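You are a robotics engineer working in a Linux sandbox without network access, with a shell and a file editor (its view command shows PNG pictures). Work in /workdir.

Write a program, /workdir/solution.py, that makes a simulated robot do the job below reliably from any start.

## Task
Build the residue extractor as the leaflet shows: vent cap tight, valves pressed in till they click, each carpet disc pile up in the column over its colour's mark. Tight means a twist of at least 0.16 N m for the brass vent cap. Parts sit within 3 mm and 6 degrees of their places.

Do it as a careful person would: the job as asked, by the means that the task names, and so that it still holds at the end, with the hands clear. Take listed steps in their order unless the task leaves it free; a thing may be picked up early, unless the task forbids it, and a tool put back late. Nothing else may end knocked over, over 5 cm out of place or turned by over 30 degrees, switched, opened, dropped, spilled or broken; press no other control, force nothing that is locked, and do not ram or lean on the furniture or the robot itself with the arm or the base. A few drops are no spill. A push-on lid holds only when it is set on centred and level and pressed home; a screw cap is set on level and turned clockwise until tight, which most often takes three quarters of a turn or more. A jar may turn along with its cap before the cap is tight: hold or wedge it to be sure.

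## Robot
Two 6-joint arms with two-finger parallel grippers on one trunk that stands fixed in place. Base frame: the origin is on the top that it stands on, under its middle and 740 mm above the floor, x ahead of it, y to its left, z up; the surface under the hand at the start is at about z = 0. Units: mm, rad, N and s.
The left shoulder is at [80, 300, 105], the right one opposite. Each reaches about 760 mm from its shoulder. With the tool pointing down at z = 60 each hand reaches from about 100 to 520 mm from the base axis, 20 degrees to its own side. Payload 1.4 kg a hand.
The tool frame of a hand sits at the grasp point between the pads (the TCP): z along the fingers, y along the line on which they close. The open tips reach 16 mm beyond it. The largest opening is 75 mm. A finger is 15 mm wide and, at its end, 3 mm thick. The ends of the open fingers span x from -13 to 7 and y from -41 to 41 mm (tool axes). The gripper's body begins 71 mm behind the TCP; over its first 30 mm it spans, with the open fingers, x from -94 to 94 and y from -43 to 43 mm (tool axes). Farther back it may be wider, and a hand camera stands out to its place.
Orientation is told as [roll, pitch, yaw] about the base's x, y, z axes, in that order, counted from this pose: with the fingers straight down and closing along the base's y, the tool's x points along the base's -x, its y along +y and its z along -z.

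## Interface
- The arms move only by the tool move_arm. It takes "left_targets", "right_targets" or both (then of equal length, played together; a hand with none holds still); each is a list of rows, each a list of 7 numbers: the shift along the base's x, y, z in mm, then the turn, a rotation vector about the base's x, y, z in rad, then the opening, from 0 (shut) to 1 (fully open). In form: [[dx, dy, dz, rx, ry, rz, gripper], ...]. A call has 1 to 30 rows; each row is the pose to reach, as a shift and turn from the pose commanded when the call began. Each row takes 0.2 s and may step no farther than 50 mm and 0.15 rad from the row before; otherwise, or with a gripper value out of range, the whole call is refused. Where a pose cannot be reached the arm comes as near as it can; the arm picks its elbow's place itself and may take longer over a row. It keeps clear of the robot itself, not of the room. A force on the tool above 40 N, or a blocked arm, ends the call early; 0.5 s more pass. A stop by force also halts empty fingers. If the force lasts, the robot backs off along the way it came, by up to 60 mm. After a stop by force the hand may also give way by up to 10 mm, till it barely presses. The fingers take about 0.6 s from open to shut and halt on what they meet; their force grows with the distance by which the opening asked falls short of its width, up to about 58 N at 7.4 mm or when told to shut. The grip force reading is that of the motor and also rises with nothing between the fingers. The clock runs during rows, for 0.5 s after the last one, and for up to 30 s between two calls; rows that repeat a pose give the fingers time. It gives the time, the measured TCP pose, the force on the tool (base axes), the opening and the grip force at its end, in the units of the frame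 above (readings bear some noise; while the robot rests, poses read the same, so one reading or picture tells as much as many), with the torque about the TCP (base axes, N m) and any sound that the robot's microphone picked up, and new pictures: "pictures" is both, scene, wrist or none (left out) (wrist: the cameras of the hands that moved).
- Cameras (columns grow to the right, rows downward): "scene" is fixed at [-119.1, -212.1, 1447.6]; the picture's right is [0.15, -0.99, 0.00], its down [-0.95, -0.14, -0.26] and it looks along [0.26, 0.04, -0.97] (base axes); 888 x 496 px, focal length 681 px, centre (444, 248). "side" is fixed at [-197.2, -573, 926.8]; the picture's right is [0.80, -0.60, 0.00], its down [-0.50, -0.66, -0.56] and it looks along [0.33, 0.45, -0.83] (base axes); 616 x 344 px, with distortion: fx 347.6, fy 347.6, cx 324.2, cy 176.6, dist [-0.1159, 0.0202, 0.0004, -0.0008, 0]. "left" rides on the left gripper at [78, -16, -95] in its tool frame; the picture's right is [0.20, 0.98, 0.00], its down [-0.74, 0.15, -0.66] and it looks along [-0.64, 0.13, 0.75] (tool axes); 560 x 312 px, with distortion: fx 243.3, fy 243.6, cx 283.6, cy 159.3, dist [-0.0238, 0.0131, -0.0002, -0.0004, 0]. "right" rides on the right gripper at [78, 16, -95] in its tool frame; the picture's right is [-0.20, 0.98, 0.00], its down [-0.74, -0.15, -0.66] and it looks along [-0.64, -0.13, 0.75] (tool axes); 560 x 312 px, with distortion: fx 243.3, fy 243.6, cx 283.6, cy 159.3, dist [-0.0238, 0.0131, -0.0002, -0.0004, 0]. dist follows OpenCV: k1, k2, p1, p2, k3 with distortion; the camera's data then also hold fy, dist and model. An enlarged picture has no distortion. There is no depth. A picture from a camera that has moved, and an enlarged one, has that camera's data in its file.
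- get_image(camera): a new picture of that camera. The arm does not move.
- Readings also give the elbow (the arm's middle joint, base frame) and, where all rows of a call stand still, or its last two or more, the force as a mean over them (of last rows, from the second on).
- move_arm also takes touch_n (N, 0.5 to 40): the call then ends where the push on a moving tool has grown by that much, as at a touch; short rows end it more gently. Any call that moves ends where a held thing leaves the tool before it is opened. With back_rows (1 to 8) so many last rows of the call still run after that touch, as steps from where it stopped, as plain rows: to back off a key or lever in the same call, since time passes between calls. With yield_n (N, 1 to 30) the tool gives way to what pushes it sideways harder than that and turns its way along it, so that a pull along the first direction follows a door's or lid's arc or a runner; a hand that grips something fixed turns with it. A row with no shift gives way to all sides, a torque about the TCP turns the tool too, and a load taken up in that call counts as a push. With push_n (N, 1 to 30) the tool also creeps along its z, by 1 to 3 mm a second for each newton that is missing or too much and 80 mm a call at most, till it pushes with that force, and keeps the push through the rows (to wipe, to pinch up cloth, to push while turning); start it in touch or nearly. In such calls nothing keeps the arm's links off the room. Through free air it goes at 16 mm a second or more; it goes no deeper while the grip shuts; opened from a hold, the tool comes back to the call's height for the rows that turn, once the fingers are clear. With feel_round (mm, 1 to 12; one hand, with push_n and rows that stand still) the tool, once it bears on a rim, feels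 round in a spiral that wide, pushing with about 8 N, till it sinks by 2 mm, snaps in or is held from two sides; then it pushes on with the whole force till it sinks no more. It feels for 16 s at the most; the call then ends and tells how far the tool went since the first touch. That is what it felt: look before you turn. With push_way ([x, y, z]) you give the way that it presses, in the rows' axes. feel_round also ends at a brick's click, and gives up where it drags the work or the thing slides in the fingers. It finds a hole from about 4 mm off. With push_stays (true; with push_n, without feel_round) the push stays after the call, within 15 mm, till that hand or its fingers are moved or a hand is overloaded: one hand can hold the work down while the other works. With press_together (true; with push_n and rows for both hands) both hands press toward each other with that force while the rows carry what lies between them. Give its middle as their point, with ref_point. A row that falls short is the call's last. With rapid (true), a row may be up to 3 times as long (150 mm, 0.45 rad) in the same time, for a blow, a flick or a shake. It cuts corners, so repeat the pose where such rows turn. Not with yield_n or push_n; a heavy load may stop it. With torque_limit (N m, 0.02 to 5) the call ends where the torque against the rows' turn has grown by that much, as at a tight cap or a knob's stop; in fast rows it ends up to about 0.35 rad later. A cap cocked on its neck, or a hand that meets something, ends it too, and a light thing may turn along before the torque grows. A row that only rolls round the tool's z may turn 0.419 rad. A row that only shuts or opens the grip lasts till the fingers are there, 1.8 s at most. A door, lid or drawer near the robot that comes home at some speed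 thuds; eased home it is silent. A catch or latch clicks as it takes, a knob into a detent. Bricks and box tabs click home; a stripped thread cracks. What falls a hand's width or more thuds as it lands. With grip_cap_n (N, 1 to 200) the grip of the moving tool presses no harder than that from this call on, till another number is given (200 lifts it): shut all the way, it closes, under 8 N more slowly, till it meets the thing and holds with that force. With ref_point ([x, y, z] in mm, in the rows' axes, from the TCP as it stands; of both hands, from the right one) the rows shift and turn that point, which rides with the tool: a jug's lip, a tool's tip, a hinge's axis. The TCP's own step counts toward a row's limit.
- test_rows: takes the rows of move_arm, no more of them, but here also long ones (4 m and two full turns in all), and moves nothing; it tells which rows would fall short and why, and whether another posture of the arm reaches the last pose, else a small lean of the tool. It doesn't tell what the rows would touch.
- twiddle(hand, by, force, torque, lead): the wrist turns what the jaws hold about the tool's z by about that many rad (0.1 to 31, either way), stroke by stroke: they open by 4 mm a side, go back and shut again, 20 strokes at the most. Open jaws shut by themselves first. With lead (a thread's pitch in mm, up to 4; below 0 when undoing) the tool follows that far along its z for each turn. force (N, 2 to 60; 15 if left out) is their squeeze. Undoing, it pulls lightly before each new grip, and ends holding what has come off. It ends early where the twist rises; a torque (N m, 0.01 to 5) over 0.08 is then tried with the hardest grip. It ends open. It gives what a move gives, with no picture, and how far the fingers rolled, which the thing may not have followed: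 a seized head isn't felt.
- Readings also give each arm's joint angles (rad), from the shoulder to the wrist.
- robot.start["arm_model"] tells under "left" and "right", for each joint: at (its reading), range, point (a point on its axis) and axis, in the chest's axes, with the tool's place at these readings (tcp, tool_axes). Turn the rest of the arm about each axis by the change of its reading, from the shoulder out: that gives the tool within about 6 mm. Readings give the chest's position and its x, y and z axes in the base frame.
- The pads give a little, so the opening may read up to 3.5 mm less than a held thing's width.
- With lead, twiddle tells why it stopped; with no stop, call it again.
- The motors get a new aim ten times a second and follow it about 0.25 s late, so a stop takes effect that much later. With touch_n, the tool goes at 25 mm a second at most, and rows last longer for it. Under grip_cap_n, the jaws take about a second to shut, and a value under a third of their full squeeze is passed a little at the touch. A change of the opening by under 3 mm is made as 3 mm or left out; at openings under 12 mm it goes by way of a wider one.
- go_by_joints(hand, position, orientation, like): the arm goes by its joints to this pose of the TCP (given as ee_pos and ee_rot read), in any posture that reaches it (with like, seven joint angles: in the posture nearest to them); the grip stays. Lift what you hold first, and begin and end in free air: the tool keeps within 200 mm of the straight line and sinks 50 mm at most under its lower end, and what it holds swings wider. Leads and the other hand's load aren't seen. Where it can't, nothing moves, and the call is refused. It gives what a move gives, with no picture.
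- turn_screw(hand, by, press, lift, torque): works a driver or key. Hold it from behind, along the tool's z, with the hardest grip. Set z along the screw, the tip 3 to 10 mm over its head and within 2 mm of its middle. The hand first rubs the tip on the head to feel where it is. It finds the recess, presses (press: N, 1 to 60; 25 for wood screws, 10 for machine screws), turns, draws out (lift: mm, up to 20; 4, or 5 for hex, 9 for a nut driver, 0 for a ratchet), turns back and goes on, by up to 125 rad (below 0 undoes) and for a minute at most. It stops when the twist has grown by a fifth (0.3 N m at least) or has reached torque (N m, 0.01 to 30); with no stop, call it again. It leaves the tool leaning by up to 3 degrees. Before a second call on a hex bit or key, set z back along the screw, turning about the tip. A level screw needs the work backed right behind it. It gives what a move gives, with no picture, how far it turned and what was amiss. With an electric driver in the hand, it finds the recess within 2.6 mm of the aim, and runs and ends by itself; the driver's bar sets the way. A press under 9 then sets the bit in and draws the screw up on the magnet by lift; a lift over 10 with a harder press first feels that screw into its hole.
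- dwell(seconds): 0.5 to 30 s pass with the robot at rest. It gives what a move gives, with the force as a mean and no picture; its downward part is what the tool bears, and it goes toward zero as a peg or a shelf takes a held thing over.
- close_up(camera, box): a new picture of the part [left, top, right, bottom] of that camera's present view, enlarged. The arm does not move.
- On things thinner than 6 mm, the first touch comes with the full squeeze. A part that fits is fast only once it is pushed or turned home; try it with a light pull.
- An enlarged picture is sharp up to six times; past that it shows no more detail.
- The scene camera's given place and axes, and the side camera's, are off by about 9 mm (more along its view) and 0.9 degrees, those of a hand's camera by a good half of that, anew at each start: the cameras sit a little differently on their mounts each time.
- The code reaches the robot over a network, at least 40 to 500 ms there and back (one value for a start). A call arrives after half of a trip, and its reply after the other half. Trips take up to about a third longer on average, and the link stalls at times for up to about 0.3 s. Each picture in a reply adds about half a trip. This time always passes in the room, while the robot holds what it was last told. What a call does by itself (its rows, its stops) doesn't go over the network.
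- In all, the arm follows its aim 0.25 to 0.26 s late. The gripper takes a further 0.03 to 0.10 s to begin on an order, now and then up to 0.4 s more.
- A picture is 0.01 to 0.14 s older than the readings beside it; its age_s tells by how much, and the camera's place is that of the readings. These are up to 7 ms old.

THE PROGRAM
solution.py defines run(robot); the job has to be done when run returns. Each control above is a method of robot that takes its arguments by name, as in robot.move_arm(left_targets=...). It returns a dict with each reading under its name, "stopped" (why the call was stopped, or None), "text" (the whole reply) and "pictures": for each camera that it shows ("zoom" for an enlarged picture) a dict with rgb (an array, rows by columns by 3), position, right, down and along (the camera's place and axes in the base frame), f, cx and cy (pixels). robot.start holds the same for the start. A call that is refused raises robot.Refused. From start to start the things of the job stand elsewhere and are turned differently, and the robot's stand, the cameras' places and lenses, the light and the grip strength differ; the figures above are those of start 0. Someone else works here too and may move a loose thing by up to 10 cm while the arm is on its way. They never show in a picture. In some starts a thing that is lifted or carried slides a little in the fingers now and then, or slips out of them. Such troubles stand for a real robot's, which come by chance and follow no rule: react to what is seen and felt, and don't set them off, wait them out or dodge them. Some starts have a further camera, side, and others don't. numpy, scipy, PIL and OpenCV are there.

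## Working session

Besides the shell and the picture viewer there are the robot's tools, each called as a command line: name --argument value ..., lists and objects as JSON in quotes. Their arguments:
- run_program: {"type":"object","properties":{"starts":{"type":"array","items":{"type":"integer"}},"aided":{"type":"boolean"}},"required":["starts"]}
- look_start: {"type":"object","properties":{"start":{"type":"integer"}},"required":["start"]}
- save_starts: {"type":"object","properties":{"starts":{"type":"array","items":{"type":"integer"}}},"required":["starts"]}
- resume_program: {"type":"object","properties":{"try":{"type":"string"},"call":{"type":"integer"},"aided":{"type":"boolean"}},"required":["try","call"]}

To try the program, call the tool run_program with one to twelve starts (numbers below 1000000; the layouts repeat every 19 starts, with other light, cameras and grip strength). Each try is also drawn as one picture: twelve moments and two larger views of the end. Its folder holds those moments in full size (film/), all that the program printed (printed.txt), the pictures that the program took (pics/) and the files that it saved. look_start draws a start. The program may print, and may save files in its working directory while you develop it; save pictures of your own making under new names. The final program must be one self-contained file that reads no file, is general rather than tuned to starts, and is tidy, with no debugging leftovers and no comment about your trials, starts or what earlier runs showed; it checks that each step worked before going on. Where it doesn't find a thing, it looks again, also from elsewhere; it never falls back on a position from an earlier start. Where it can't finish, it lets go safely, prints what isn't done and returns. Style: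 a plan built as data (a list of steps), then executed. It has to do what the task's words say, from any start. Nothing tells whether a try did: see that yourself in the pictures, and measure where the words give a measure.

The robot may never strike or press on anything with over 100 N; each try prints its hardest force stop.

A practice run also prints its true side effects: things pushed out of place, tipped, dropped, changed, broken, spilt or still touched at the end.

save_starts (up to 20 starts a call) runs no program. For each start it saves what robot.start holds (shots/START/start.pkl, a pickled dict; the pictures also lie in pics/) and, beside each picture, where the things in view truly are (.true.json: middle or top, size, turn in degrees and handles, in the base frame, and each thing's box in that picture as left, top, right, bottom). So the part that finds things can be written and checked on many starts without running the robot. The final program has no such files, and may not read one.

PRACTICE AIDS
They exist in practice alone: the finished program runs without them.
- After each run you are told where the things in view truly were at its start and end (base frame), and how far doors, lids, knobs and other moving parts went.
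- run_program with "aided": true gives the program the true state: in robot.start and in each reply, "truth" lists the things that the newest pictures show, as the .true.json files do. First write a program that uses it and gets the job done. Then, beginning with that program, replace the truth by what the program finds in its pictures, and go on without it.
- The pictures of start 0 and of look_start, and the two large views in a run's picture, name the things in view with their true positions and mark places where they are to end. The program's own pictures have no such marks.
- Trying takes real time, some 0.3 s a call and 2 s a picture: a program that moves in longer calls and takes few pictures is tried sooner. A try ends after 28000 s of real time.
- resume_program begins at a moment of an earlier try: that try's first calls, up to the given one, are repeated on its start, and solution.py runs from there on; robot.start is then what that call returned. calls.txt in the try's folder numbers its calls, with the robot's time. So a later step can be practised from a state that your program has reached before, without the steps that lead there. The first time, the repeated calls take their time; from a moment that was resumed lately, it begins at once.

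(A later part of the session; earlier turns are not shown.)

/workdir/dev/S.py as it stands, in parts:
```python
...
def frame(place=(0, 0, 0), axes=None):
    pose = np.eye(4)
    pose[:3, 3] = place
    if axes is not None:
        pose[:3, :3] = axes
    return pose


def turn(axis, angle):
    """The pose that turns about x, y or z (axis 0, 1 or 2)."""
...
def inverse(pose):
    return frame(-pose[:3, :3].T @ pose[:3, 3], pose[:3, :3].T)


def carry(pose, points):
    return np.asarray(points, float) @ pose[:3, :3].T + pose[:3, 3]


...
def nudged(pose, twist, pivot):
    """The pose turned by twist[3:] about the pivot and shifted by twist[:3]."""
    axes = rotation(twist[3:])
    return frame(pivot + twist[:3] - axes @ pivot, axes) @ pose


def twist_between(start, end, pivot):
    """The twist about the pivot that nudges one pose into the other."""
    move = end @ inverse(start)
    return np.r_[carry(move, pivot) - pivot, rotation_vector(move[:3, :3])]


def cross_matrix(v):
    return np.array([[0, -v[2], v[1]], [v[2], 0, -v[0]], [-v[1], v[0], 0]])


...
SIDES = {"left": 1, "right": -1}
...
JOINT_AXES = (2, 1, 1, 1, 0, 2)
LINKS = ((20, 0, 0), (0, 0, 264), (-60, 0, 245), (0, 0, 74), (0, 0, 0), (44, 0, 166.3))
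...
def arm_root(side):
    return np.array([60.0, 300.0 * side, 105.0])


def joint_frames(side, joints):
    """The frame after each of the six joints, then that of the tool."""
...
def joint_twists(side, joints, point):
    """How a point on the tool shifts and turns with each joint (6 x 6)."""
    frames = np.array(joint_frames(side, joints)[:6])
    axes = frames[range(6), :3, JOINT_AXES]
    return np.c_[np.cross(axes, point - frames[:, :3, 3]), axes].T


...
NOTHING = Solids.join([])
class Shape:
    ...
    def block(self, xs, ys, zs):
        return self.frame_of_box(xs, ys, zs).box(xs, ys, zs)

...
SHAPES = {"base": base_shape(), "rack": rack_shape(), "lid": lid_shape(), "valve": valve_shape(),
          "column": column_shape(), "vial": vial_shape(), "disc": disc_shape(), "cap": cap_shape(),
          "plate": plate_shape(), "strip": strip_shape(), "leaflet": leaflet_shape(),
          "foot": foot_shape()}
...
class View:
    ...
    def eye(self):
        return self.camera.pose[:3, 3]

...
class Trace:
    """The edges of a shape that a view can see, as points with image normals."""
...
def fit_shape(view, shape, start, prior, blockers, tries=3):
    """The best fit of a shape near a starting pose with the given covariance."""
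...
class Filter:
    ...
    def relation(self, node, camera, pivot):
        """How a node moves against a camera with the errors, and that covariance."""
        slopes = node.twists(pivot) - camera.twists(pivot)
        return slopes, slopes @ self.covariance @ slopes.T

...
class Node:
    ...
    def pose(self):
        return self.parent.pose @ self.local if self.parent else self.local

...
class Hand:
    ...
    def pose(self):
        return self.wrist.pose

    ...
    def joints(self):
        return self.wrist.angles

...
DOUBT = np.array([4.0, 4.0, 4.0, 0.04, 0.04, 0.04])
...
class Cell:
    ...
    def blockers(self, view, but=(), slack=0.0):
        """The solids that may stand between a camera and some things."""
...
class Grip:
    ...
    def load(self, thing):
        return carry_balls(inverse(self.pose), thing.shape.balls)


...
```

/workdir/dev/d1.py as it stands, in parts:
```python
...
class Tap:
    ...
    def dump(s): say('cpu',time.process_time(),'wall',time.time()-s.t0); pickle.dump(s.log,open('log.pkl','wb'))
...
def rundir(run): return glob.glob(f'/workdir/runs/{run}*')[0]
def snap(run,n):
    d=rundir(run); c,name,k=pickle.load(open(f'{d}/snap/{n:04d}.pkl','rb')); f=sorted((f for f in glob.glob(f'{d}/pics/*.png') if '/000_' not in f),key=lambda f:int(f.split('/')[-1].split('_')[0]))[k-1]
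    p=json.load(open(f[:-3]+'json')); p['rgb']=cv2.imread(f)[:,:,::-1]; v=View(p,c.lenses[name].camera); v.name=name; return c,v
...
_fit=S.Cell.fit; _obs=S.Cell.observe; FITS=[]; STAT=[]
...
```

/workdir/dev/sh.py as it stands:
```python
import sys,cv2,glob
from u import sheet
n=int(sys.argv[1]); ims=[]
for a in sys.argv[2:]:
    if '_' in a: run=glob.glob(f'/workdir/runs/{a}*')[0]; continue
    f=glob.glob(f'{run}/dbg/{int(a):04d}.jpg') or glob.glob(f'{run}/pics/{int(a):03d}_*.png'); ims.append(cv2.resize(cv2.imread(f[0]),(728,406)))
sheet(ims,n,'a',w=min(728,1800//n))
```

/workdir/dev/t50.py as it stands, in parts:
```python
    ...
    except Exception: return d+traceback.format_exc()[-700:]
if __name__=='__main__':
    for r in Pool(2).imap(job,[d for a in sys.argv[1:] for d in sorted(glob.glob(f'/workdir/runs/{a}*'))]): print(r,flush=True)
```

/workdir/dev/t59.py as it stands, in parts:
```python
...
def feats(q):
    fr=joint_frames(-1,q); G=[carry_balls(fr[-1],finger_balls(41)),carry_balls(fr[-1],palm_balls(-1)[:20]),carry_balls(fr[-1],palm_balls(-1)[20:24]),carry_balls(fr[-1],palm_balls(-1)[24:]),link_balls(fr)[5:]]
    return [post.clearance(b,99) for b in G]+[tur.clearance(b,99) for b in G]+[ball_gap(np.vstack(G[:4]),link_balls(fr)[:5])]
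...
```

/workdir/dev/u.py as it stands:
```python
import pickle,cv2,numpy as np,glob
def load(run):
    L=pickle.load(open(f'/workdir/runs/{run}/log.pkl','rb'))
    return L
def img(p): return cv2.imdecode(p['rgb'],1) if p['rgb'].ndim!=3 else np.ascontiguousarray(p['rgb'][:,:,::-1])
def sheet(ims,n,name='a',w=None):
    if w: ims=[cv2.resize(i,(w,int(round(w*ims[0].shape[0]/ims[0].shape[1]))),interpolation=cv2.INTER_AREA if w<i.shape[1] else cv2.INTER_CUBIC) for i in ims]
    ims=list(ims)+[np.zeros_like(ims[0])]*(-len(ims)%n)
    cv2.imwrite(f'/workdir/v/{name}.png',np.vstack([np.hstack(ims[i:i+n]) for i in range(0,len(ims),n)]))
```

View /workdir/v/a.png

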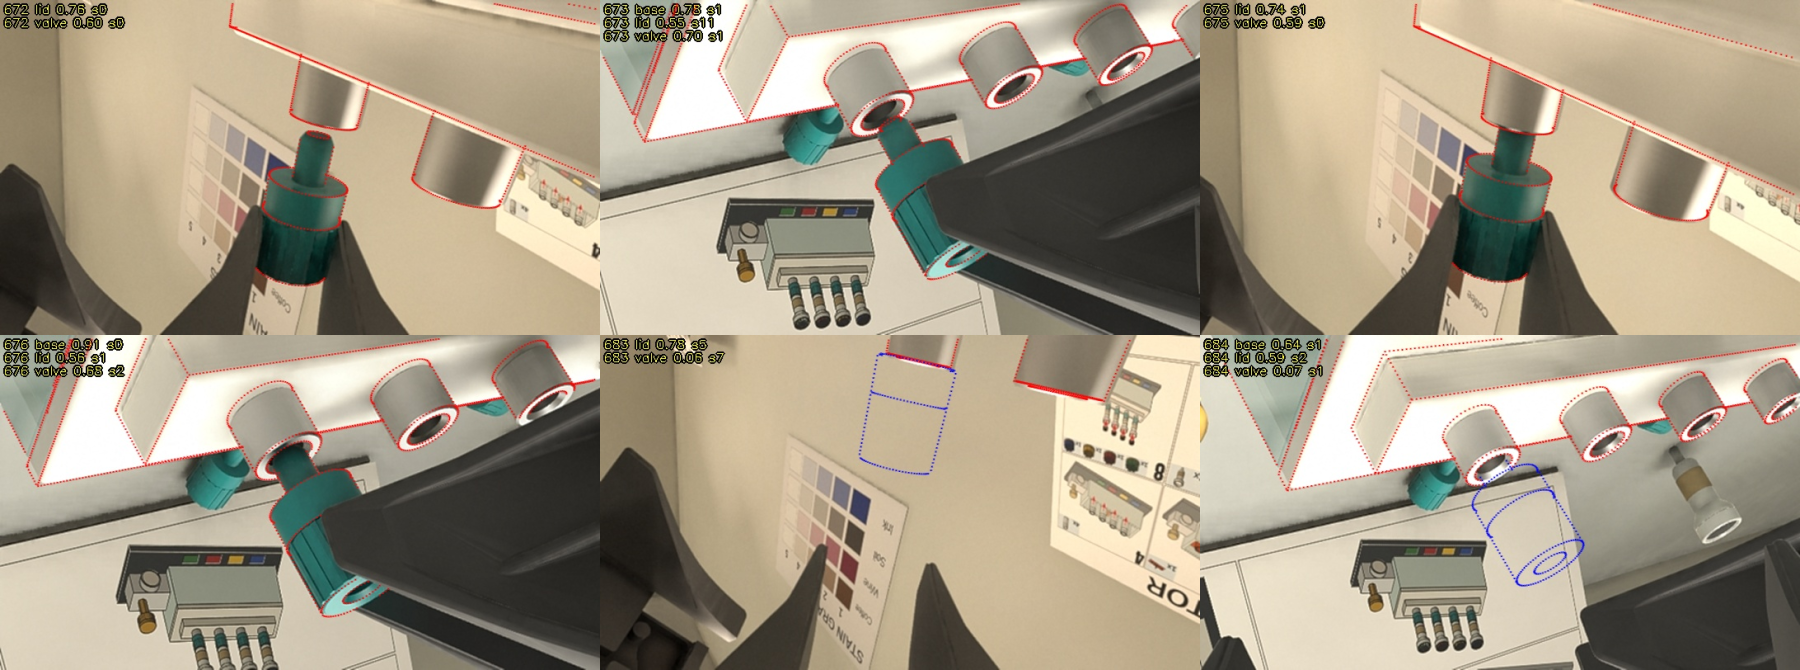

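```bash
cd /workdir/dev; python sh.py 3 023_start224 724 725 728 886 887 891 892 901 902; sed -n 150,375p ../src/p4_vision.py
```

```text
    its edges that were found: of all (support), and in the least found direction (weakest)."""
    pose: np.ndarray
    support: float = 0.0
    count: int = 0
    twist: np.ndarray = None
    information: np.ndarray = None
    pull: np.ndarray = None
    surprise: float = 0.0
    weakest: float = 0.0
    grain: float = 1.0

    @property
    def merit(self):
        return (2 * self.support + self.weakest) / 3 - 0.004 * self.surprise


def rough_twists(trace, prior, count, coarse):
    """Likely starts for a fit, and their blur: a search within the prior."""
    motion = trace.motion()
    centroid = motion.mean(0)
    spread = centroid @ prior @ centroid.T + np.eye(2) * 1e-3
    extent = float(norm(trace.pixels.std(0)))
    reach = 3.2 * math.sqrt(np.linalg.eigvalsh(spread)[1])
    shrink = max(coarse, min(4, round(min(extent / 22, reach / 6))))
    gain = prior @ centroid.T @ np.linalg.inv(spread)
    values, vectors = np.linalg.eigh(prior - gain @ centroid @ prior)
    rest = vectors * np.sqrt(np.maximum(values, 0))
    _, sizes, modes = np.linalg.svd(np.einsum("ni,nij->nj", trace.normals, motion) @ rest, False)
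    grids = []
    for size, most in zip(sizes / math.sqrt(len(trace)), (4, 1)):
        steps = min(most, int(2.2 * size / (1.8 * shrink) + 0.4))
        grids.append(np.arange(-steps, steps + 1) * 2.2 / (steps + 0.5))
    reach = int(np.clip(reach / shrink + 1, 2, 70))
    shifts = np.moveaxis(np.mgrid[-reach:reach + 1, -reach:reach + 1][::-1], 0, -1) * shrink
    cost = np.einsum("...i,ij,...j", shifts, np.linalg.inv(spread + np.eye(2) * shrink ** 2), shifts)
    some, found = slice(None, None, 1 + len(trace) // 110), []
    for mix in itertools.product(*grids):
        twist = rest @ (modes[:2].T @ mix)
        pixels = (trace.pixels[some] + motion[some] @ twist + 0.5) / shrink - 0.5
        scores = shift_scores(trace.view.level(shrink)[1], pixels, trace.normals[some], reach)
        scores *= np.exp(-0.012 * (cost + np.dot(mix, mix))).astype(np.float32)
        found += [(value, shifts[y, x], twist + gain @ shifts[y, x]) for value, x, y in peaks(scores, count, 2)]
    chosen = []
    for value, shift, twist in sorted(found, key=lambda item: -item[0]):
        if all(norm(shift - other) > 2.5 * shrink and value > 0.7 * best for best, other, _ in chosen):
            chosen.append((value, shift, twist))
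    return [twist for _, _, twist in chosen[:count]] or [np.zeros(6)], 2.4 * shrink


def refine(view, shape, start, prior, blockers, twist, blur, coarse):
    """Draws the model's edges onto those of the picture, coarse to fine."""
    pivot, stiffness = carry(start, shape.middle), np.linalg.inv(prior)
    finest = max(0.9 * coarse, 0.22 * view.scale(pivot))
    blur = max(blur, 1.5 * finest)
    for width in [*np.geomspace(blur, finest, 1 + math.ceil(math.log(blur / finest) / 0.45)), finest]:
        trace = Trace(view, shape, nudged(start, twist, pivot), blockers)
        if len(trace) < 12:
            return Fit(start)
        slopes = np.einsum("ni,nij->nj", trace.normals, trace.motion())
        offsets, weights = view.edge_peaks(trace.pixels, trace.normals, 2.5 * width, max(coarse, int(width / 2.2)))
        change = np.zeros(6)
        for _ in range(3):
            at = slopes @ change
            match = weights * np.exp(-0.5 * ((offsets - at[:, None]) / width) ** 2)
            target = (match ** 3 * offsets).sum(1) / ((match ** 3).sum(1) + 1e-12)
            trust = np.minimum(match.max(1), 1)
            weighted = slopes.T * trust / (1.5 * width) ** 2
            information, pull = weighted @ slopes, weighted @ (target - at)
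            step = np.linalg.solve(information + stiffness, pull - stiffness @ (twist + change))
            change, pull = change + step, pull - information @ step
        twist = twist + change
    shares = eigh(trace.normals.T * trust @ trace.normals, trace.normals.T @ trace.normals + np.eye(2))[0]
    return Fit(nudged(start, twist, pivot), float(trust.mean()), len(trace), twist, information,
               pull, float(twist @ stiffness @ twist), float(shares[0]), 1 / view.scale(pivot))


def fit_shape(view, shape, start, prior, blockers, tries=3):
    """The best fit of a shape near a starting pose with the given covariance."""
    trace = Trace(view, shape, start, blockers)
    if len(trace) < 12:
        return Fit(start)
    prior = prior + np.diag([1e-3] * 3 + [1e-7] * 3)
    coarse = max(1, round(shape.roughness * view.scale(trace.pivot)))
    twists, blur = rough_twists(trace, prior, tries, coarse)
    return max((refine(view, shape, start, prior, blockers, twist, blur, coarse) for twist in twists),
               key=lambda fit: fit.merit)


# ------------------------------------------------------------ Kalman filter

class Filter:
    """The joint covariance of the errors of all nodes."""

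    def __init__(self):
        self.covariance, self.nodes = np.zeros((0, 0)), []

    def enrol(self, node, count):
        size = len(self.covariance)
        self.covariance = np.pad(self.covariance, (0, count))
        self.nodes.append(node)
        return slice(size, size + count)

    def fade(self, slot, sigmas, keep=0.0):
        """Keeps a share of what is known of some errors and renews the rest."""
        keep = np.broadcast_to(keep, len(sigmas))
        self.covariance[slot] *= keep[:, None]
        self.covariance[:, slot] *= keep
        self.covariance[slot, slot] += np.diag(np.square(sigmas) * (1 - keep ** 2))

    def loosen(self, slot, sigmas):
        self.covariance[slot, slot] += np.diag(np.square(sigmas))

    def relation(self, node, camera, pivot):
        """How a node moves against a camera with the errors, and that covariance."""
        slopes = node.twists(pivot) - camera.twists(pivot)
        return slopes, slopes @ self.covariance @ slopes.T

    def absorb(self, node, camera, shape, fit, slack=1.0):
        """Takes in a fit that began at the node's present pose; with slack it counts for less."""
        start, eye = node.pose, camera.pose
        pivot = carry(start, shape.middle)
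        slopes, prior = self.relation(node, camera, pivot)
        sight = pivot - eye[:3, 3]
        floor = np.diag([1.0] * 3 + [(1.7 / shape.radius) ** 2] * 3)
        floor[:3, :3] += np.outer(sight, sight) * (0.5 / shape.radius) ** 2
        floor *= (0.11 ** 2 + (0.6 * fit.grain) ** 2) * slack ** 2
        soften = np.linalg.inv(np.eye(6) + fit.information @ floor)
        information = soften @ fit.information
        gain = self.covariance @ slopes.T @ np.linalg.inv(np.eye(6) + information @ prior)
        errors = gain @ soften @ (fit.information @ fit.twist + fit.pull)
        self.correct(errors)
        reached = twist_between(start, eye @ inverse(camera.pose) @ node.pose, pivot)
        self.correct(gain @ information @ (slopes @ errors - reached))
        self.covariance -= gain @ information @ slopes @ self.covariance
        self.covariance = (self.covariance + self.covariance.T) / 2

    def correct(self, errors):
        for node in self.nodes:
            node.correct(errors[node.slot])


class Node:
    """An uncertain pose, given relative to a parent node or to the base frame."""

    def __init__(self, estimator, pose, sigmas, parent=None, middle=(0, 0, 0)):
        self.estimator, self.middle = estimator, middle
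        self.slot = estimator.enrol(self, 6)
        self.put(pose, sigmas, parent)

    def put(self, pose, sigmas, parent=None):
        """Starts afresh from a pose; the sigmas are along the parent's axes."""
        self.parent, self.sigmas = parent, sigmas
        self.local = inverse(parent.pose) @ pose if parent else pose
        self.estimator.fade(self.slot, sigmas)

    @property
    def pose(self):
        return self.parent.pose @ self.local if self.parent else self.local

    @property
    def centre(self):
        return carry(self.pose, self.middle)

    def twists(self, point):
        if self.parent:
            slopes, axes = self.parent.twists(point), self.parent.pose[:3, :3]
        else:
            slopes, axes = np.zeros((6, len(self.estimator.covariance))), np.eye(3)
        slopes[:, self.slot] = np.block([[axes, cross_matrix(self.centre - point) @ axes],
                                         [np.zeros((3, 3)), axes]])
        return slopes

    def correct(self, twist):
        self.local = nudged(self.local, twist, carry(self.local, self.middle))


class Wrist:
    """The tool of an arm: its joint readings plus a model of their errors.

    The error of a joint is a sum of five terms: an offset, two that vary with
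    the angle, the backlash, and a remainder that is forgotten as the arm moves.
    """

    USUAL = np.array([0.0, 0.4, 1.5, 1.0, 0.0, 0.0])
    SIGMAS = np.radians(np.outer([1.4, 1.3, 0.7, 0.05, 0.16], np.ones(6))).ravel()
    BACKLASH = math.radians(0.12)

    def __init__(self, estimator, side, joints):
        self.estimator, self.side, self.joints = estimator, side, joints
        self.play, self.weights = np.zeros(6), np.outer([0, 0, 0, -self.BACKLASH, 0], np.ones(6))
        self.slot = estimator.enrol(self, 30)
        estimator.fade(self.slot, self.SIGMAS)
        self.correct(np.zeros(30))

    def terms(self, joints):
        away = joints - self.USUAL
        return np.array([np.ones(6), np.sin(away), 1 - np.cos(away), self.play, np.ones(6)])

    def error_at(self, joints):
        return (self.weights * self.terms(joints)).sum(0)

    def reading_for(self, angles):
        return angles - self.error_at(angles - self.error_at(angles))

    def read(self, joints):
        moved = joints - self.joints
        moved[np.abs(moved) < 0.0004] = 0
        keep = np.ones((5, 6))
        keep[4] = np.exp(-np.sqrt(np.abs(moved) / 0.15 + np.abs(moved).sum() / 3))
        self.estimator.fade(self.slot, self.SIGMAS, keep.ravel())
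        self.joints, self.play = joints, np.clip(self.play + moved / self.BACKLASH / 2, -1, 1)
        self.correct((self.weights * (keep - 1)).ravel())

    def loosen(self):
        self.estimator.loosen(self.slot, self.SIGMAS * np.repeat([0, 0, 0, 0, 1.5], 6))

    def twists(self, point):
        slopes = np.zeros((6, len(self.estimator.covariance)))
        twists = joint_twists(self.side, self.angles, point)
        slopes[:, self.slot] = np.tile(twists, 5) * self.terms(self.joints).ravel()
        return slopes

    def correct(self, errors):
        self.weights = self.weights + errors.reshape(5, 6)
        self.angles = self.joints + self.error_at(self.joints)
        self.pose = tool_pose(self.side, self.angles)
```

View /workdir/v/a.png

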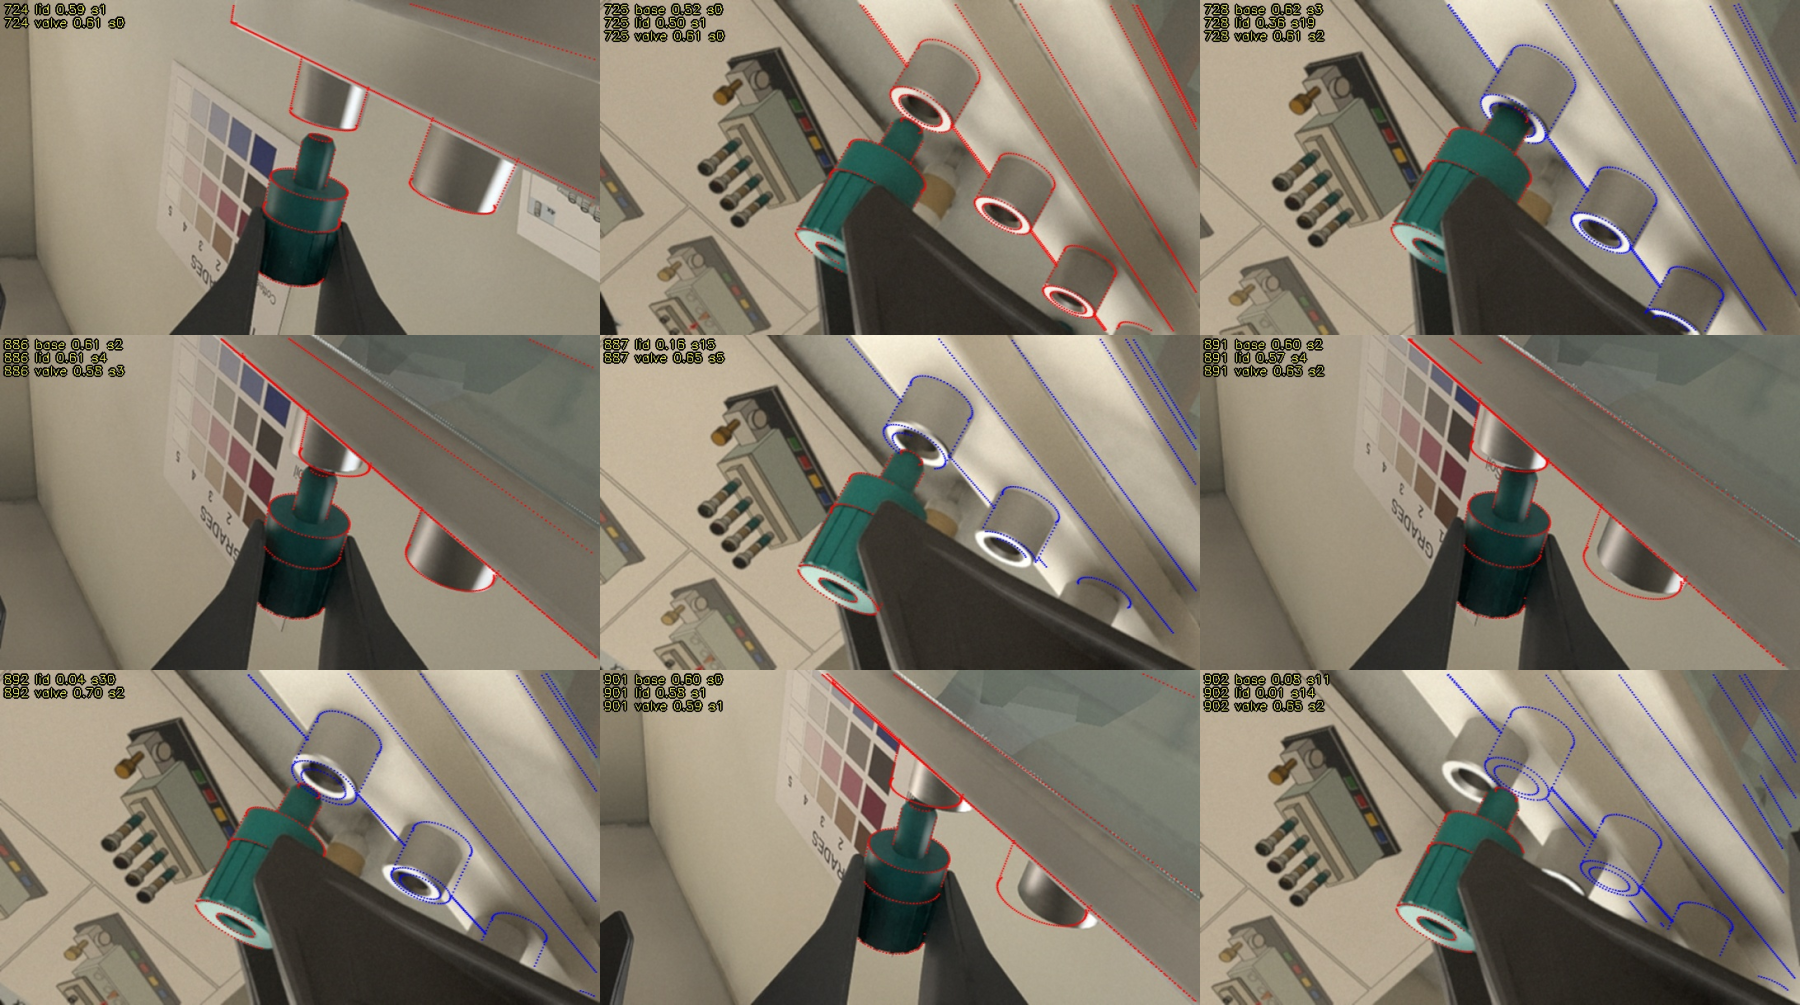

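```bash
cd /workdir/dev; grep -l "gb3\|gb2" *.py; wc -l $(grep -l "gb3" *.py); sed -n 1,150p ../src/p4_vision.py
```

```text
t60.py
t61.py
t64.py
t67.py
t68.py
t69.py
t70.py
t71.py
t72.py
t73.py
   16 t67.py
   31 t68.py
   18 t69.py
   28 t70.py
   14 t71.py
   29 t72.py
   41 t73.py
  177 total
# ------------------------------------------------------- fitting to pictures

def camera_pose(picture):
    left, _, right = np.linalg.svd(np.c_[picture["right"], picture["down"], picture["along"]])
    return frame(picture["position"], left @ right)


class View:
    """An undistorted picture, and the node of the camera that took it."""

    def __init__(self, picture, camera):
        self.camera, self.focal = camera, float(picture["f"])
        self.centre = np.array([picture["cx"], picture["cy"]]) - 0.5
        image = np.ascontiguousarray(picture["rgb"][:, :, :3])
        self.size = np.array(image.shape[1::-1])
        if "dist" in picture:
            ideal = np.array([[self.focal, 0, self.centre[0]], [0, self.focal, self.centre[1]], [0, 0, 1]])
            real = ideal.copy()
            real[1, 1] = picture["fy"]
            maps = cv2.initUndistortRectifyMap(real, np.array(picture["dist"]), None, ideal,
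                                               image.shape[1::-1], cv2.CV_32FC1)
            image = cv2.remap(image, *maps, cv2.INTER_CUBIC, borderMode=cv2.BORDER_REPLICATE)
        self.image = image
        self.smooth = cv2.GaussianBlur(image.astype(np.float32), (0, 0), 0.8)
        self.levels = {}

    @property
    def eye(self):
        return self.camera.pose[:3, 3]

    def project(self, points):
        """Pixels and depths of points."""
        local = carry(inverse(self.camera.pose), points)
        return local[..., :2] / np.maximum(local[..., 2:], 5) * self.focal + self.centre, local[..., 2]

    def rays(self, pixels):
        flat = (np.asarray(pixels, float) - self.centre) / self.focal
        return np.concatenate([flat, np.ones_like(flat[..., :1])], -1) @ self.camera.pose[:3, :3].T

    def inside(self, pixels, border=3):
        return ((pixels > border) & (pixels < self.size - 1 - border)).all(-1)

    def scale(self, point):
        """Pixels per mm at a point."""
        return self.focal / max(60.0, float(self.project(point)[1]))

    def level(self, shrink):
        """The picture shrunk by a whole factor: colours, edge directions, noise."""
        if shrink not in self.levels:
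            small = self.smooth
            if shrink > 1:
                width, height = self.size // shrink
                small = cv2.resize(small[:height * shrink, :width * shrink], (width, height),
                                   interpolation=cv2.INTER_AREA)
                small = cv2.GaussianBlur(small, (0, 0), 0.6)
            gx, gy = (cv2.Sobel(small, -1, *order, scale=1 / 8) for order in ((1, 0), (0, 1)))
            xx, yy, xy = (cv2.transform(g, np.full((1, 3), 1 / 3)) for g in (gx * gx, gy * gy, gx * gy))
            noise = 0.6 + 1.6 * math.sqrt(np.percentile((xx + yy)[::4, ::4], 40))
            ways = np.dstack([xx - yy, 2 * xy]) / (xx + yy + noise ** 2)[..., None]
            self.levels[shrink] = small, cv2.GaussianBlur(ways, (0, 0), 0.8), noise
        return self.levels[shrink]

    def edge_peaks(self, pixels, normals, reach, shrink):
        """Offsets and weights of the edges met along each normal."""
        image, ways, noise = self.level(shrink)
        half = math.ceil(reach / shrink) + 2
        steps = np.arange(-half, half + 1)
        places = ((pixels + 0.5) / shrink - 0.5)[:, None] + normals[:, None] * steps[:, None]
        along = normals[:, None, ::-1] * [-1.3, 1.3]
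        profile = sum(sample(image, places + side * along) for side in (-1, 0, 1)) / 3
        slope = np.sqrt(((profile[:, 2:] - profile[:, :-2]) ** 2).mean(2)) / 2
        before, peak, after = slope[:, :-2], slope[:, 1:-1], slope[:, 2:]
        way = sample(ways, places[:, 2:-2])
        agreement = (way * doubled(normals)[:, None]).sum(2) / (norm(way, axis=2) + 1e-6)
        weights = ((peak >= before) & (peak > after)) * peak ** 2 / (peak ** 2 + noise ** 2)
        weights *= np.clip(2 * agreement - 1, 0, 1) * (0.8 + 0.12 * np.log1p(peak))
        fraction = np.clip(0.5 * (before - after) / (before - 2 * peak + after - 1e-6), -0.5, 0.5)
        return (steps[2:-2] + fraction) * shrink, weights


def sample(image, pixels):
    return cv2.remap(image, pixels.astype(np.float32), None, cv2.INTER_LINEAR,
                     borderMode=cv2.BORDER_REPLICATE)


def doubled(normals):
    """Directions with their angle doubled, so that opposite ones are equal."""
    x, y = normals[..., 0], normals[..., 1]
    return np.stack([x * x - y * y, 2 * x * y], -1).astype(np.float32)


def shift_scores(ways, pixels, normals, reach):
    """How well the edges agree with the picture at each shift up to the reach."""
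    side, corners = 2 * reach + 1, np.round(pixels).astype(int) - reach
    scores = np.zeros((side, side), np.float32)
    if len(pixels):
        low = corners.min(0)
        size = (corners.max(0) - low + side).tolist()
        window = cv2.warpAffine(ways, np.c_[np.eye(2), -low], size, flags=cv2.INTER_NEAREST)
        first, second = cv2.split(window)
        for (x, y), (a, b) in zip((corners - low).tolist(), (doubled(normals) / len(pixels)).tolist()):
            scores += a * first[y:y + side, x:x + side] + b * second[y:y + side, x:x + side]
    return scores


def peaks(scores, count, apart):
    """The highest local maxima of a map as (value, column, row)."""
    top = cv2.dilate(scores, np.ones((2 * apart + 1,) * 2, np.uint8))
    rows, columns = np.nonzero((scores >= top) & (scores > 0))
    order = np.argsort(-scores[rows, columns])[:count]
    return [(float(scores[rows[i], columns[i]]), columns[i], rows[i]) for i in order]


class Trace:
    """The edges of a shape that a view can see, as points with image normals."""

    def __init__(self, view, shape, pose, blockers, spacing=4.0, most=360, cropped=True):
        self.view, self.pivot = view, carry(pose, shape.middle)
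        step = spacing / view.scale(self.pivot)
        points, ways = shape.edges(carry(inverse(pose), view.eye), step)
        points, ways = carry(pose, points), ways @ pose[:3, :3].T
        pixels, depths = view.project(points)
        run = view.project(points + 0.1 * ways)[0] - pixels
        length = norm(run, axis=1)
        framed = view.inside(pixels) if cropped else True
        seen = np.flatnonzero(framed & (depths > 20) & (length * depths > 0.03 * view.focal))
        seen = seen[::1 + len(seen) // (2 * most)]
        seen = seen[~shape.solids.moved(pose).grown(-0.3).hide(points[seen], view.eye)]
        bare = len(seen)
        seen = seen[~blockers.hide(points[seen], view.eye)]
        self.open_share = len(seen) / max(bare, 1)
        self.points, self.pixels = points[seen], pixels[seen]
        self.normals = run[seen, ::-1] * [1, -1] / length[seen, None]

    def __len__(self):
        return len(self.points)

    def motion(self):
        """Pixel motion of each point with a twist about the pivot (n x 2 x 6)."""
        camera = self.view.camera.pose
        local = carry(inverse(camera), self.points)
        slant = local[:, :2, None] / local[:, 2:, None]
        shift = (camera[:3, :2].T - slant * camera[:3, 2]) * self.view.focal / local[:, 2:, None]
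        return np.concatenate([shift, np.cross((self.points - self.pivot)[:, None], shift)], 2)


@dataclass
class Fit:
    """A fitted pose, the information behind it, the mm to a pixel (grain), and the share of
    its edges that were found: of all (support), and in the least found direction (weakest)."""
```

```bash
cd /workdir/dev; cat > t75.py <<'E'
# gather relative fits of large things from wrist pictures
from d1 import *
import sys
run=sys.argv[1]; out=[]; lastq={}
for f in sorted(glob.glob(rundir(run)+'/snap/*.pkl')):
    n=int(f[-8:-4])
    c,name,k=pickle.load(open(f,'rb'))
    if name not in S.SIDES or n<25: continue
    h=c.hands[name=='right']; key=(name,tuple(h.wrist.joints.round(3)))
    lastq[key]=lastq.get(key,0)+1
    if lastq[key]>2: continue
    c,v=snap(run,n)
    for t in c.things:
        if t.small or t.held or t.kind=='rack' and t.parent: continue
        if len(Trace(v,t.shape,t.pose,NOTHING))<80: continue
        ft=_f=d1._fit(c,v,t,0.6) if False else S.fit_shape(v,t.shape,t.pose,c.filter.relation(t,v.camera,t.centre)[1]+np.diag(np.square(.6*DOUBT)),c.blockers(v,[t]))
        if ft.merit<.52 or ft.count<80: continue
        tid=(t.slot.start,bool(t.parent))
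        R=np.kron(np.eye(2),v.camera.pose[:3,:3])
        out.append(dict(n=n,hand=name,q=h.wrist.joints,play=h.wrist.play,tid=tid,kind=t.kind,rel=inverse(v.camera.pose)@ft.pose,info=R.T@ft.information@R,pull=R.T@ft.pull,grain=ft.grain,pose=t.pose,cam=h.camera.local,merit=ft.merit,load=h.load.kind if h.load else None))
pickle.dump(out,open(f'ba_{run}.pkl','wb')); print(run,len(out))
E
sed -i 's/ft=_f=d1._fit(c,v,t,0.6) if False else /ft=/' t75.py
(time python t75.py 023_start214) 2>&1 | tail -5 & python t75.py 023_start224 ; wait; python t75.py 023_start222
```

```text
023_start214 581

real	0m39.520s
user	0m39.298s
sys	0m0.677s
023_start224 485
023_start222 505
```

```bash
cd /workdir/dev; cat > t76.py <<'E'
from d1 import *
import sys
U=np.array([0,.4,1.5,1,0,0])
def grav(side,q):
    F=joint_frames(side,q); tau=np.zeros(6)
    for i,m,p in ((1,1.3,(0,0,132)),(2,1.0,(-50,0,122)),(3,.45,(0,0,50)),(5,1.0,(0,0,70))):
        tw=joint_twists(side,q,carry(F[i],p))[2]; tw[i+1:]=0; tau+=-m*9.81*tw/1000
    return tau
FE={'one':lambda o:np.ones(6),'sin':lambda o:np.sin(o['q']-U),'cos':lambda o:1-np.cos(o['q']-U),'play':lambda o:o['play'],
 'grav':lambda o:o['g']/[5,5,5,1,1,1],'sin2':lambda o:np.sin(2*o['q']),'cos2':lambda o:np.cos(2*o['q']),'sin3':lambda o:np.sin(3*o['q']),'cos3':lambda o:np.cos(3*o['q']),
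 'sg':lambda o:np.tanh(o['g']/.15)}
def solve(O,feats,rem=.16,geo=0,show=False):
    tids=sorted({o['tid'] for o in O}); T={t:[o for o in O if o['tid']==t][-1]['pose'] for t in tids}
    cams={h:[o for o in O if o['hand']==h][-1]['cam'] for h in SIDES}; nf=len(feats); W={h:np.zeros((nf,6)) for h in SIDES}
    G={h:np.zeros((7,6)) for h in SIDES}
    per=6+6*nf+42; N=2*per+6*len(tids); x=np.zeros(N)
    sig=np.r_[np.tile(np.r_[[5]*3,[.02]*3,np.repeat(np.radians(list(feats.values())),6),np.tile([geo*10+1e-4]*3+[np.radians(geo)+1e-6]*3,7)],2),np.tile([3,3,.3,.004,.004,.02],len(tids))]
    groups={}
    for o in O: groups.setdefault((o['hand'],tuple(o['q'].round(3))),[]).append(o)
    for it in range(4):
        H=np.diag(1/sig**2); b=-x/sig**2; chi=0; ld=0; out=[]
        for (h,_),os_ in groups.items():
            o=os_[0]; side=SIDES[h]; k=(h=='right')*per; f=np.array([FE[a](o) for a in feats]); q=o['q']+(W[h]*f).sum(0)
            pose=frame(arm_root(side)); Fs=[]
            for j in range(6):
                pose=pose@nudged(np.eye(4),G[h][j],np.zeros(3)); Fs.append(pose); pose=pose@turn(JOINT_AXES[j],q[j])@frame(LINKS[j])
            tool=pose; cam=tool@cams[h]; J=[];r=[];Rm=[];I=[]
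            for o in os_:
                sh=SHAPES[o['kind']]; P=cam@o['rel']; p=carry(P,sh.middle); Jt=joint_twists(side,q,p)
                def loc(F): A=F[:3,:3]; return np.block([[A,cross_matrix(F[:3,3]-p)@A],[np.zeros((3,3)),A]])
                j=np.zeros((6,N)); j[:,k:k+6]=loc(frame(cam[:3,3],tool[:3,:3])); j[:,k+6:k+6+6*nf]=np.tile(Jt,nf)*f.ravel()
                for a in range(6): j[:,k+6+6*nf+6*a:k+12+6*nf+6*a]=loc(Fs[a])
                i=2*per+6*tids.index(o['tid']); j[:,i:i+6]=-np.eye(6)
                R=np.kron(np.eye(2),cam[:3,:3]); info=R@o['info']@R.T; s=p-cam[:3,3]
                fl=np.diag([1.]*3+[(1.7/sh.radius)**2]*3); fl[:3,:3]+=np.outer(s,s)*(.5/sh.radius)**2; fl*=.11**2+(.6*o['grain'])**2
                info=info+np.diag([1e-2]*3+[1]*3); cov=np.linalg.inv(info); e=twist_between(P,T[o['tid']],p)-cov@R@o['pull']
                w=o.get('w',1); J.append(j); r.append(e); Rm.append(Jt); I.append((cov+fl)*w)
            from scipy.linalg import block_diag
            J=np.vstack(J); r=np.concatenate(r); Rm=np.vstack(Rm); C0=block_diag(*I); C=C0+Rm@Rm.T*np.radians(rem)**2; Ci=np.linalg.inv(C)
            H+=J.T@Ci@J; b+=J.T@Ci@r; chi+=r@Ci@r; ld+=np.linalg.slogdet(C)[1]
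            z=Rm.T@Ci@r*np.radians(rem)**2; out.append((h,os_[0]['n'],os_[0]['q'],z,r@Ci@r/len(r)))
            if it and 'fixed' not in os_[0]:
                rr=r-Rm@z
                for a,o in enumerate(os_): e=rr[6*a:6*a+6]; c=e@np.linalg.solve(I[a]/o.get('w',1),e); o['w']=max(1,c/12)
        d=np.linalg.solve(H,b); x+=d
        for h in SIDES:
            k=(h=='right')*per; cams[h]=nudged(cams[h],d[k:k+6],cams[h][:3,3]); W[h]+=d[k+6:k+6+6*nf].reshape(nf,6); G[h]+=d[k+6+6*nf:k+per].reshape(7,6)
        for a,t in enumerate(tids): T[t]=nudged(T[t],d[2*per+6*a:][:6],carry(T[t],SHAPES[[o for o in O if o['tid']==t][0]['kind']].middle))
    ev=chi+ld+np.sum((x/sig)**2)+np.linalg.slogdet(H)[1]+2*np.log(sig).sum()
    if show:
        for h in SIDES: print(h); [print('  ',a,np.degrees(w)) for a,w in zip(feats,W[h])]
    return ev,chi,out
if __name__=='__main__':
  for run in sys.argv[1:]:
    O=pickle.load(open(f'ba_{run}.pkl','rb')); O=[o for o in O if o['n']<(720 if '224' in run else 1160)]
    for o in O: o['g']=grav(SIDES[o['hand']],o['q'])
    B={'one':1.4,'sin':1.3,'cos':.7,'play':.12}
    solve(O,{**B,'grav':.5,'sin2':.3,'cos2':.3})
    for o in O: o['fixed']=1
    print(run,len(O),np.mean([o.get('w',1)>1 for o in O]))
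    for name,f,kw in [('base',B,{}),('rem.3',B,dict(rem=.3)),('rem.08',B,dict(rem=.08)),('grav',{**B,'grav':.5},{}),('sg',{**B,'sg':.2},{}),('h2',{**B,'sin2':.3,'cos2':.3},{}),('h3',{**B,'sin3':.2,'cos3':.2},{}),('geo',B,dict(geo=.2)),
        ('grav rem.08',{**B,'grav':.5},dict(rem=.08)),('gravonly',{'one':1.4,'play':.12,'grav':.7},{})]:
        ev,chi,_=solve(O,f,show=name=='grav',**kw); print(name,round(ev),round(chi))
E
python t76.py 023_start214 > o1.txt & python t76.py 023_start224 > o2.txt; wait; cat o1.txt o2.txt
```

```text
023_start214 581 0.20309810671256454
base -11635 3588
rem.3 -11178 3134
rem.08 -11782 4207
left
   one [-0.08  0.97 -0.34  1.58 -0.33  0.31]
   sin [-0.07  0.33  0.17 -0.83 -0.34  0.  ]
   cos [ 0.14 -0.84  0.27 -0.25  0.04  0.37]
   play [ 0.   -0.    0.02  0.04  0.02 -0.03]
   grav [ 0.   -0.17  0.11 -0.41  0.47  0.  ]
right
   one [ 0.91  0.62 -0.65  0.94  1.02 -2.63]
   sin [-0.39  0.1  -0.08 -0.31  0.54  0.05]
   cos [ 0.08  0.41  0.54 -0.65 -0.1   0.09]
   play [-0.03 -0.05  0.01 -0.02  0.02 -0.02]
   grav [ 0.    0.02  0.11 -0.21  1.57 -0.  ]
grav -11667 3531
sg -11669 3543
h2 -11668 3512
h3 -11677 3494
geo -11781 3348
grav rem.08 -11882 4070
gravonly -11618 3668
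023_start224 354 0.16666666666666666
base -6884 1859
rem.3 -6571 1585
rem.08 -6982 2245
left
   one [ 0.37 -0.44  1.13 -1.25 -0.09 -3.03]
   sin [ 0.86  0.04 -0.39 -0.71 -0.52 -0.03]
   cos [ 0.07 -0.04  0.25 -0.27 -0.1  -0.25]
   play [-0.02 -0.02 -0.07  0.03  0.07  0.02]
   grav [ 0.    0.27 -0.57  0.22 -0.01 -0.  ]
right
   one [-1.39 -0.51  1.6  -1.86 -2.31  0.53]
   sin [ 0.26 -0.07 -0.26  0.37 -0.26  0.06]
   cos [ 0.16 -1.3  -0.18 -0.47 -0.64  0.26]
   play [ 0.04 -0.01  0.02 -0.01  0.03 -0.04]
   grav [ 0.    0.21  0.05  0.45 -0.08  0.  ]
grav -6892 1843
sg -6892 1843
h2 -6877 1844
h3 -6874 1834
geo -7001 1671
grav rem.08 -6995 2219
gravonly -6846 1952
```

```bash
cd /workdir/dev; sed -i 's/^    if show:/    if show and geo:\n        for h in SIDES: print(h); print(G[h][:6]*[1,1,1,57.3,57.3,57.3])\n    elif show:/' t76.py; cat > t77.py <<'E'
from t76 import *
for run in sys.argv[1:]:
    O=pickle.load(open(f'ba_{run}.pkl','rb')); O=[o for o in O if o['n']<(760 if '224' in run else 1160)]
    for o in O: o['g']=grav(SIDES[o['hand']],o['q'])
    B={'one':1.4,'sin':1.3,'cos':.7,'play':.12}
    ev,chi,out=solve(O,B,geo=.2,show=True,rem=.1)
    import collections
    print(run,{k:(len(v),round(np.mean(np.array(v)>1),2)) for k,v in {k:[o.get('w',1) for o in O if o['kind']==k] for k in {o['kind'] for o in O}}.items()})
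    c=pickle.load(open(sorted(glob.glob(rundir(run)+'/snap/*.pkl'))[-1],'rb'))[0]
    for h in c.hands: print(np.degrees(h.wrist.weights[3]))
    if '224' in run:
      for h,n,q,z,c in out:
        if n>560 and q[3]<-.2 or 710<n<760: print(h,n,q,np.degrees(z),round(c,1))
E
python t77.py 023_start214 023_start222 > o1.txt & python t77.py 023_start224 > o2.txt; wait; cat o1.txt o2.txt
```

```text
left
[[ 3.52 -0.86 -1.14 -0.11 -0.68  0.01]
 [-0.91 -0.66 -1.14  0.14  0.01  0.01]
 [ 0.2  -0.66  0.74  0.17  0.01  0.04]
 [-0.2  -0.66 -0.04  0.28  0.01  0.04]
 [ 0.05 -0.66 -3.68 -0.    0.01 -0.42]
 [ 0.05  0.74  0.38 -0.    0.08  0.02]]
right
[[ 0.59  0.86  0.02 -0.15 -0.26  0.01]
 [-2.08  0.48  0.02  0.05  0.01  0.01]
 [ 0.24  0.48 -0.08 -0.04 -0.   -0.28]
 [-0.6   0.48  1.77  0.06  0.    0.1 ]
 [-0.11  0.48  0.56  0.03  0.01 -0.42]
 [-0.11 -0.54  0.07  0.03 -0.04 -0.05]]
023_start214 {'rack': (14, np.float64(0.0)), 'lid': (158, np.float64(0.27)), 'foot': (1, np.float64(0.0)), 'base': (172, np.float64(0.19)), 'leaflet': (136, np.float64(0.35)), 'plate': (53, np.float64(0.02)), 'strip': (47, np.float64(0.02))}
[-0.08 -0.04 -0.05 -0.06 -0.04 -0.08]
[-0.06 -0.06 -0.06 -0.05 -0.05 -0.04]
left
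[[ 0.1   0.93 -3.49  0.16 -0.44 -0.  ]
 [-5.04  0.95 -3.49 -0.05  0.01 -0.  ]
 [ 0.77  0.96  0.56  0.14 -0.03  0.02]
 [-1.94  0.96  4.5  -0.04  0.01  0.21]
 [ 0.45  0.96  0.25  0.04  0.   -0.16]
 [ 0.45 -3.45  0.08  0.04 -0.07 -0.  ]]
right
[[ 3.99 -0.36 -2.41 -0.11 -0.13 -0.02]
 [ 0.11  0.32 -2.41  0.    0.02 -0.02]
 [-0.11  0.32 -1.32 -0.1   0.02  0.03]
 [-0.48  0.32 -0.38 -0.05  0.05  0.11]
 [-0.39  0.32 -3.67  0.03  0.05 -0.13]
 [-0.39  0.74 -0.28  0.03 -0.1  -0.01]]
023_start222 {'rack': (12, np.float64(0.0)), 'lid': (82, np.float64(0.11)), 'base': (166, np.float64(0.19)), 'leaflet': (67, np.float64(0.37)), 'plate': (17, np.float64(0.12)), 'strip': (52, np.float64(0.02))}
[-0.09 -0.06 -0.01 -0.03 -0.07 -0.06]
[-0.05 -0.03 -0.03 -0.03 -0.05 -0.06]
left
[[-1.    3.95  0.51  0.18 -0.34 -0.  ]
 [-0.82 -0.34  0.51 -0.02  0.01 -0.  ]
 [ 0.32 -0.34 -0.06  0.07 -0.    0.07]
 [ 0.45 -0.34  0.84 -0.06 -0.03  0.14]
 [ 0.07 -0.34 -0.86  0.02 -0.03  0.1 ]
 [ 0.07  1.35  0.05  0.02  0.03 -0.07]]
right
[[ 1.78 -2.6  -0.59 -0.3  -0.47 -0.02]
 [-1.87 -0.06 -0.59 -0.    0.01 -0.02]
 [-0.18 -0.07 -0.62  0.12  0.02  0.06]
 [ 0.9  -0.07 -0.54  0.04 -0.02  0.05]
 [-0.39 -0.07  0.69 -0.04 -0.01 -0.05]
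 [-0.39  1.08 -0.29 -0.04 -0.03  0.01]]
023_start224 {'rack': (11, np.float64(0.0)), 'strip': (42, np.float64(0.02)), 'lid': (98, np.float64(0.21)), 'foot': (1, np.float64(0.0)), 'leaflet': (89, np.float64(0.34)), 'plate': (30, np.float64(0.2)), 'base': (97, np.float64(0.08))}
[-0.06 -0.03 -0.03 -0.02 -0.06 -0.09]
[-0.02 -0.05 -0.02 -0.03 -0.01 -0.04]
left 573 [-1.13  0.16  2.13 -0.55 -0.08  0.07] [ 0.01  0.01 -0.03 -0.01 -0.07  0.01] 2.1
left 578 [-1.13  0.19  2.13 -0.56 -0.07  0.07] [ 0.06  0.05 -0.13 -0.07 -0.02  0.07] 2.0
left 581 [-1.13  0.2   2.13 -0.56 -0.07  0.07] [-0.02  0.01  0.06  0.06  0.01 -0.03] 2.8
left 589 [-1.13  0.16  2.08 -0.46 -0.07  0.07] [ 0.04  0.03 -0.17  0.08  0.07 -0.13] 2.4
left 714 [-1.13  0.16  2.13 -0.55 -0.06  0.06] [-0.02  0.01 -0.02 -0.08 -0.03 -0.06] 2.4
right 715 [ 1.11 -0.88  2.18  1.27  0.55 -0.38] [-0.02 -0.07  0.02  0.04  0.06 -0.04] 1.3
left 721 [-1.13  0.19  2.17 -0.62 -0.09  0.06] [-0.02  0.06 -0.08 -0.01  0.05 -0.07] 2.5
right 722 [ 1.11 -0.88  2.18  1.27  0.55 -0.38] [ 0.07  0.07 -0.01 -0.08  0.02 -0.09] 0.7
left 724 [-1.13  0.19  2.17 -0.62 -0.09  0.06] [ 0.01  0.11 -0.13 -0.03  0.04 -0.09] 2.9
left 727 [-1.13  0.2   2.17 -0.62 -0.09  0.06] [-0.03 -0.08  0.12  0.04 -0.01  0.08] 1.3
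right 728 [ 1.11 -0.88  2.18  1.27  0.55 -0.38] [-0.02  0.03  0.01  0.01  0.06 -0.03] 0.2
left 733 [-1.13  0.21  2.16 -0.64 -0.12  0.04] [-0.04 -0.06  0.05 -0.05  0.02  0.01] 1.8
right 734 [ 1.11 -0.88  2.18  1.27  0.55 -0.38] [ 0.01  0.01 -0.   -0.01  0.01 -0.03] 1.2
left 740 [-1.13  0.19  2.16 -0.6  -0.09  0.05] [-0.13 -0.04  0.07  0.01  0.    0.06] 1.3
left 747 [-1.13  0.19  2.17 -0.62 -0.1   0.06] [-0.03 -0.05  0.12  0.03 -0.03  0.07] 1.2
right 748 [ 1.11 -0.88  2.18  1.27  0.54 -0.38] [ 0.05  0.03 -0.01 -0.04  0.01 -0.05] 0.7
left 752 [-1.13  0.19  2.17 -0.62 -0.09  0.06] [-0.04 -0.03  0.13 -0.01  0.    0.05] 1.6
right 753 [ 1.11 -0.88  2.18  1.27  0.54 -0.38] [ 0.04  0.05  0.01 -0.04  0.01 -0.06] 0.8
left 755 [-1.13  0.2   2.17 -0.63 -0.09  0.06] [-0.04 -0.04  0.12  0.04 -0.01  0.07] 0.9
```

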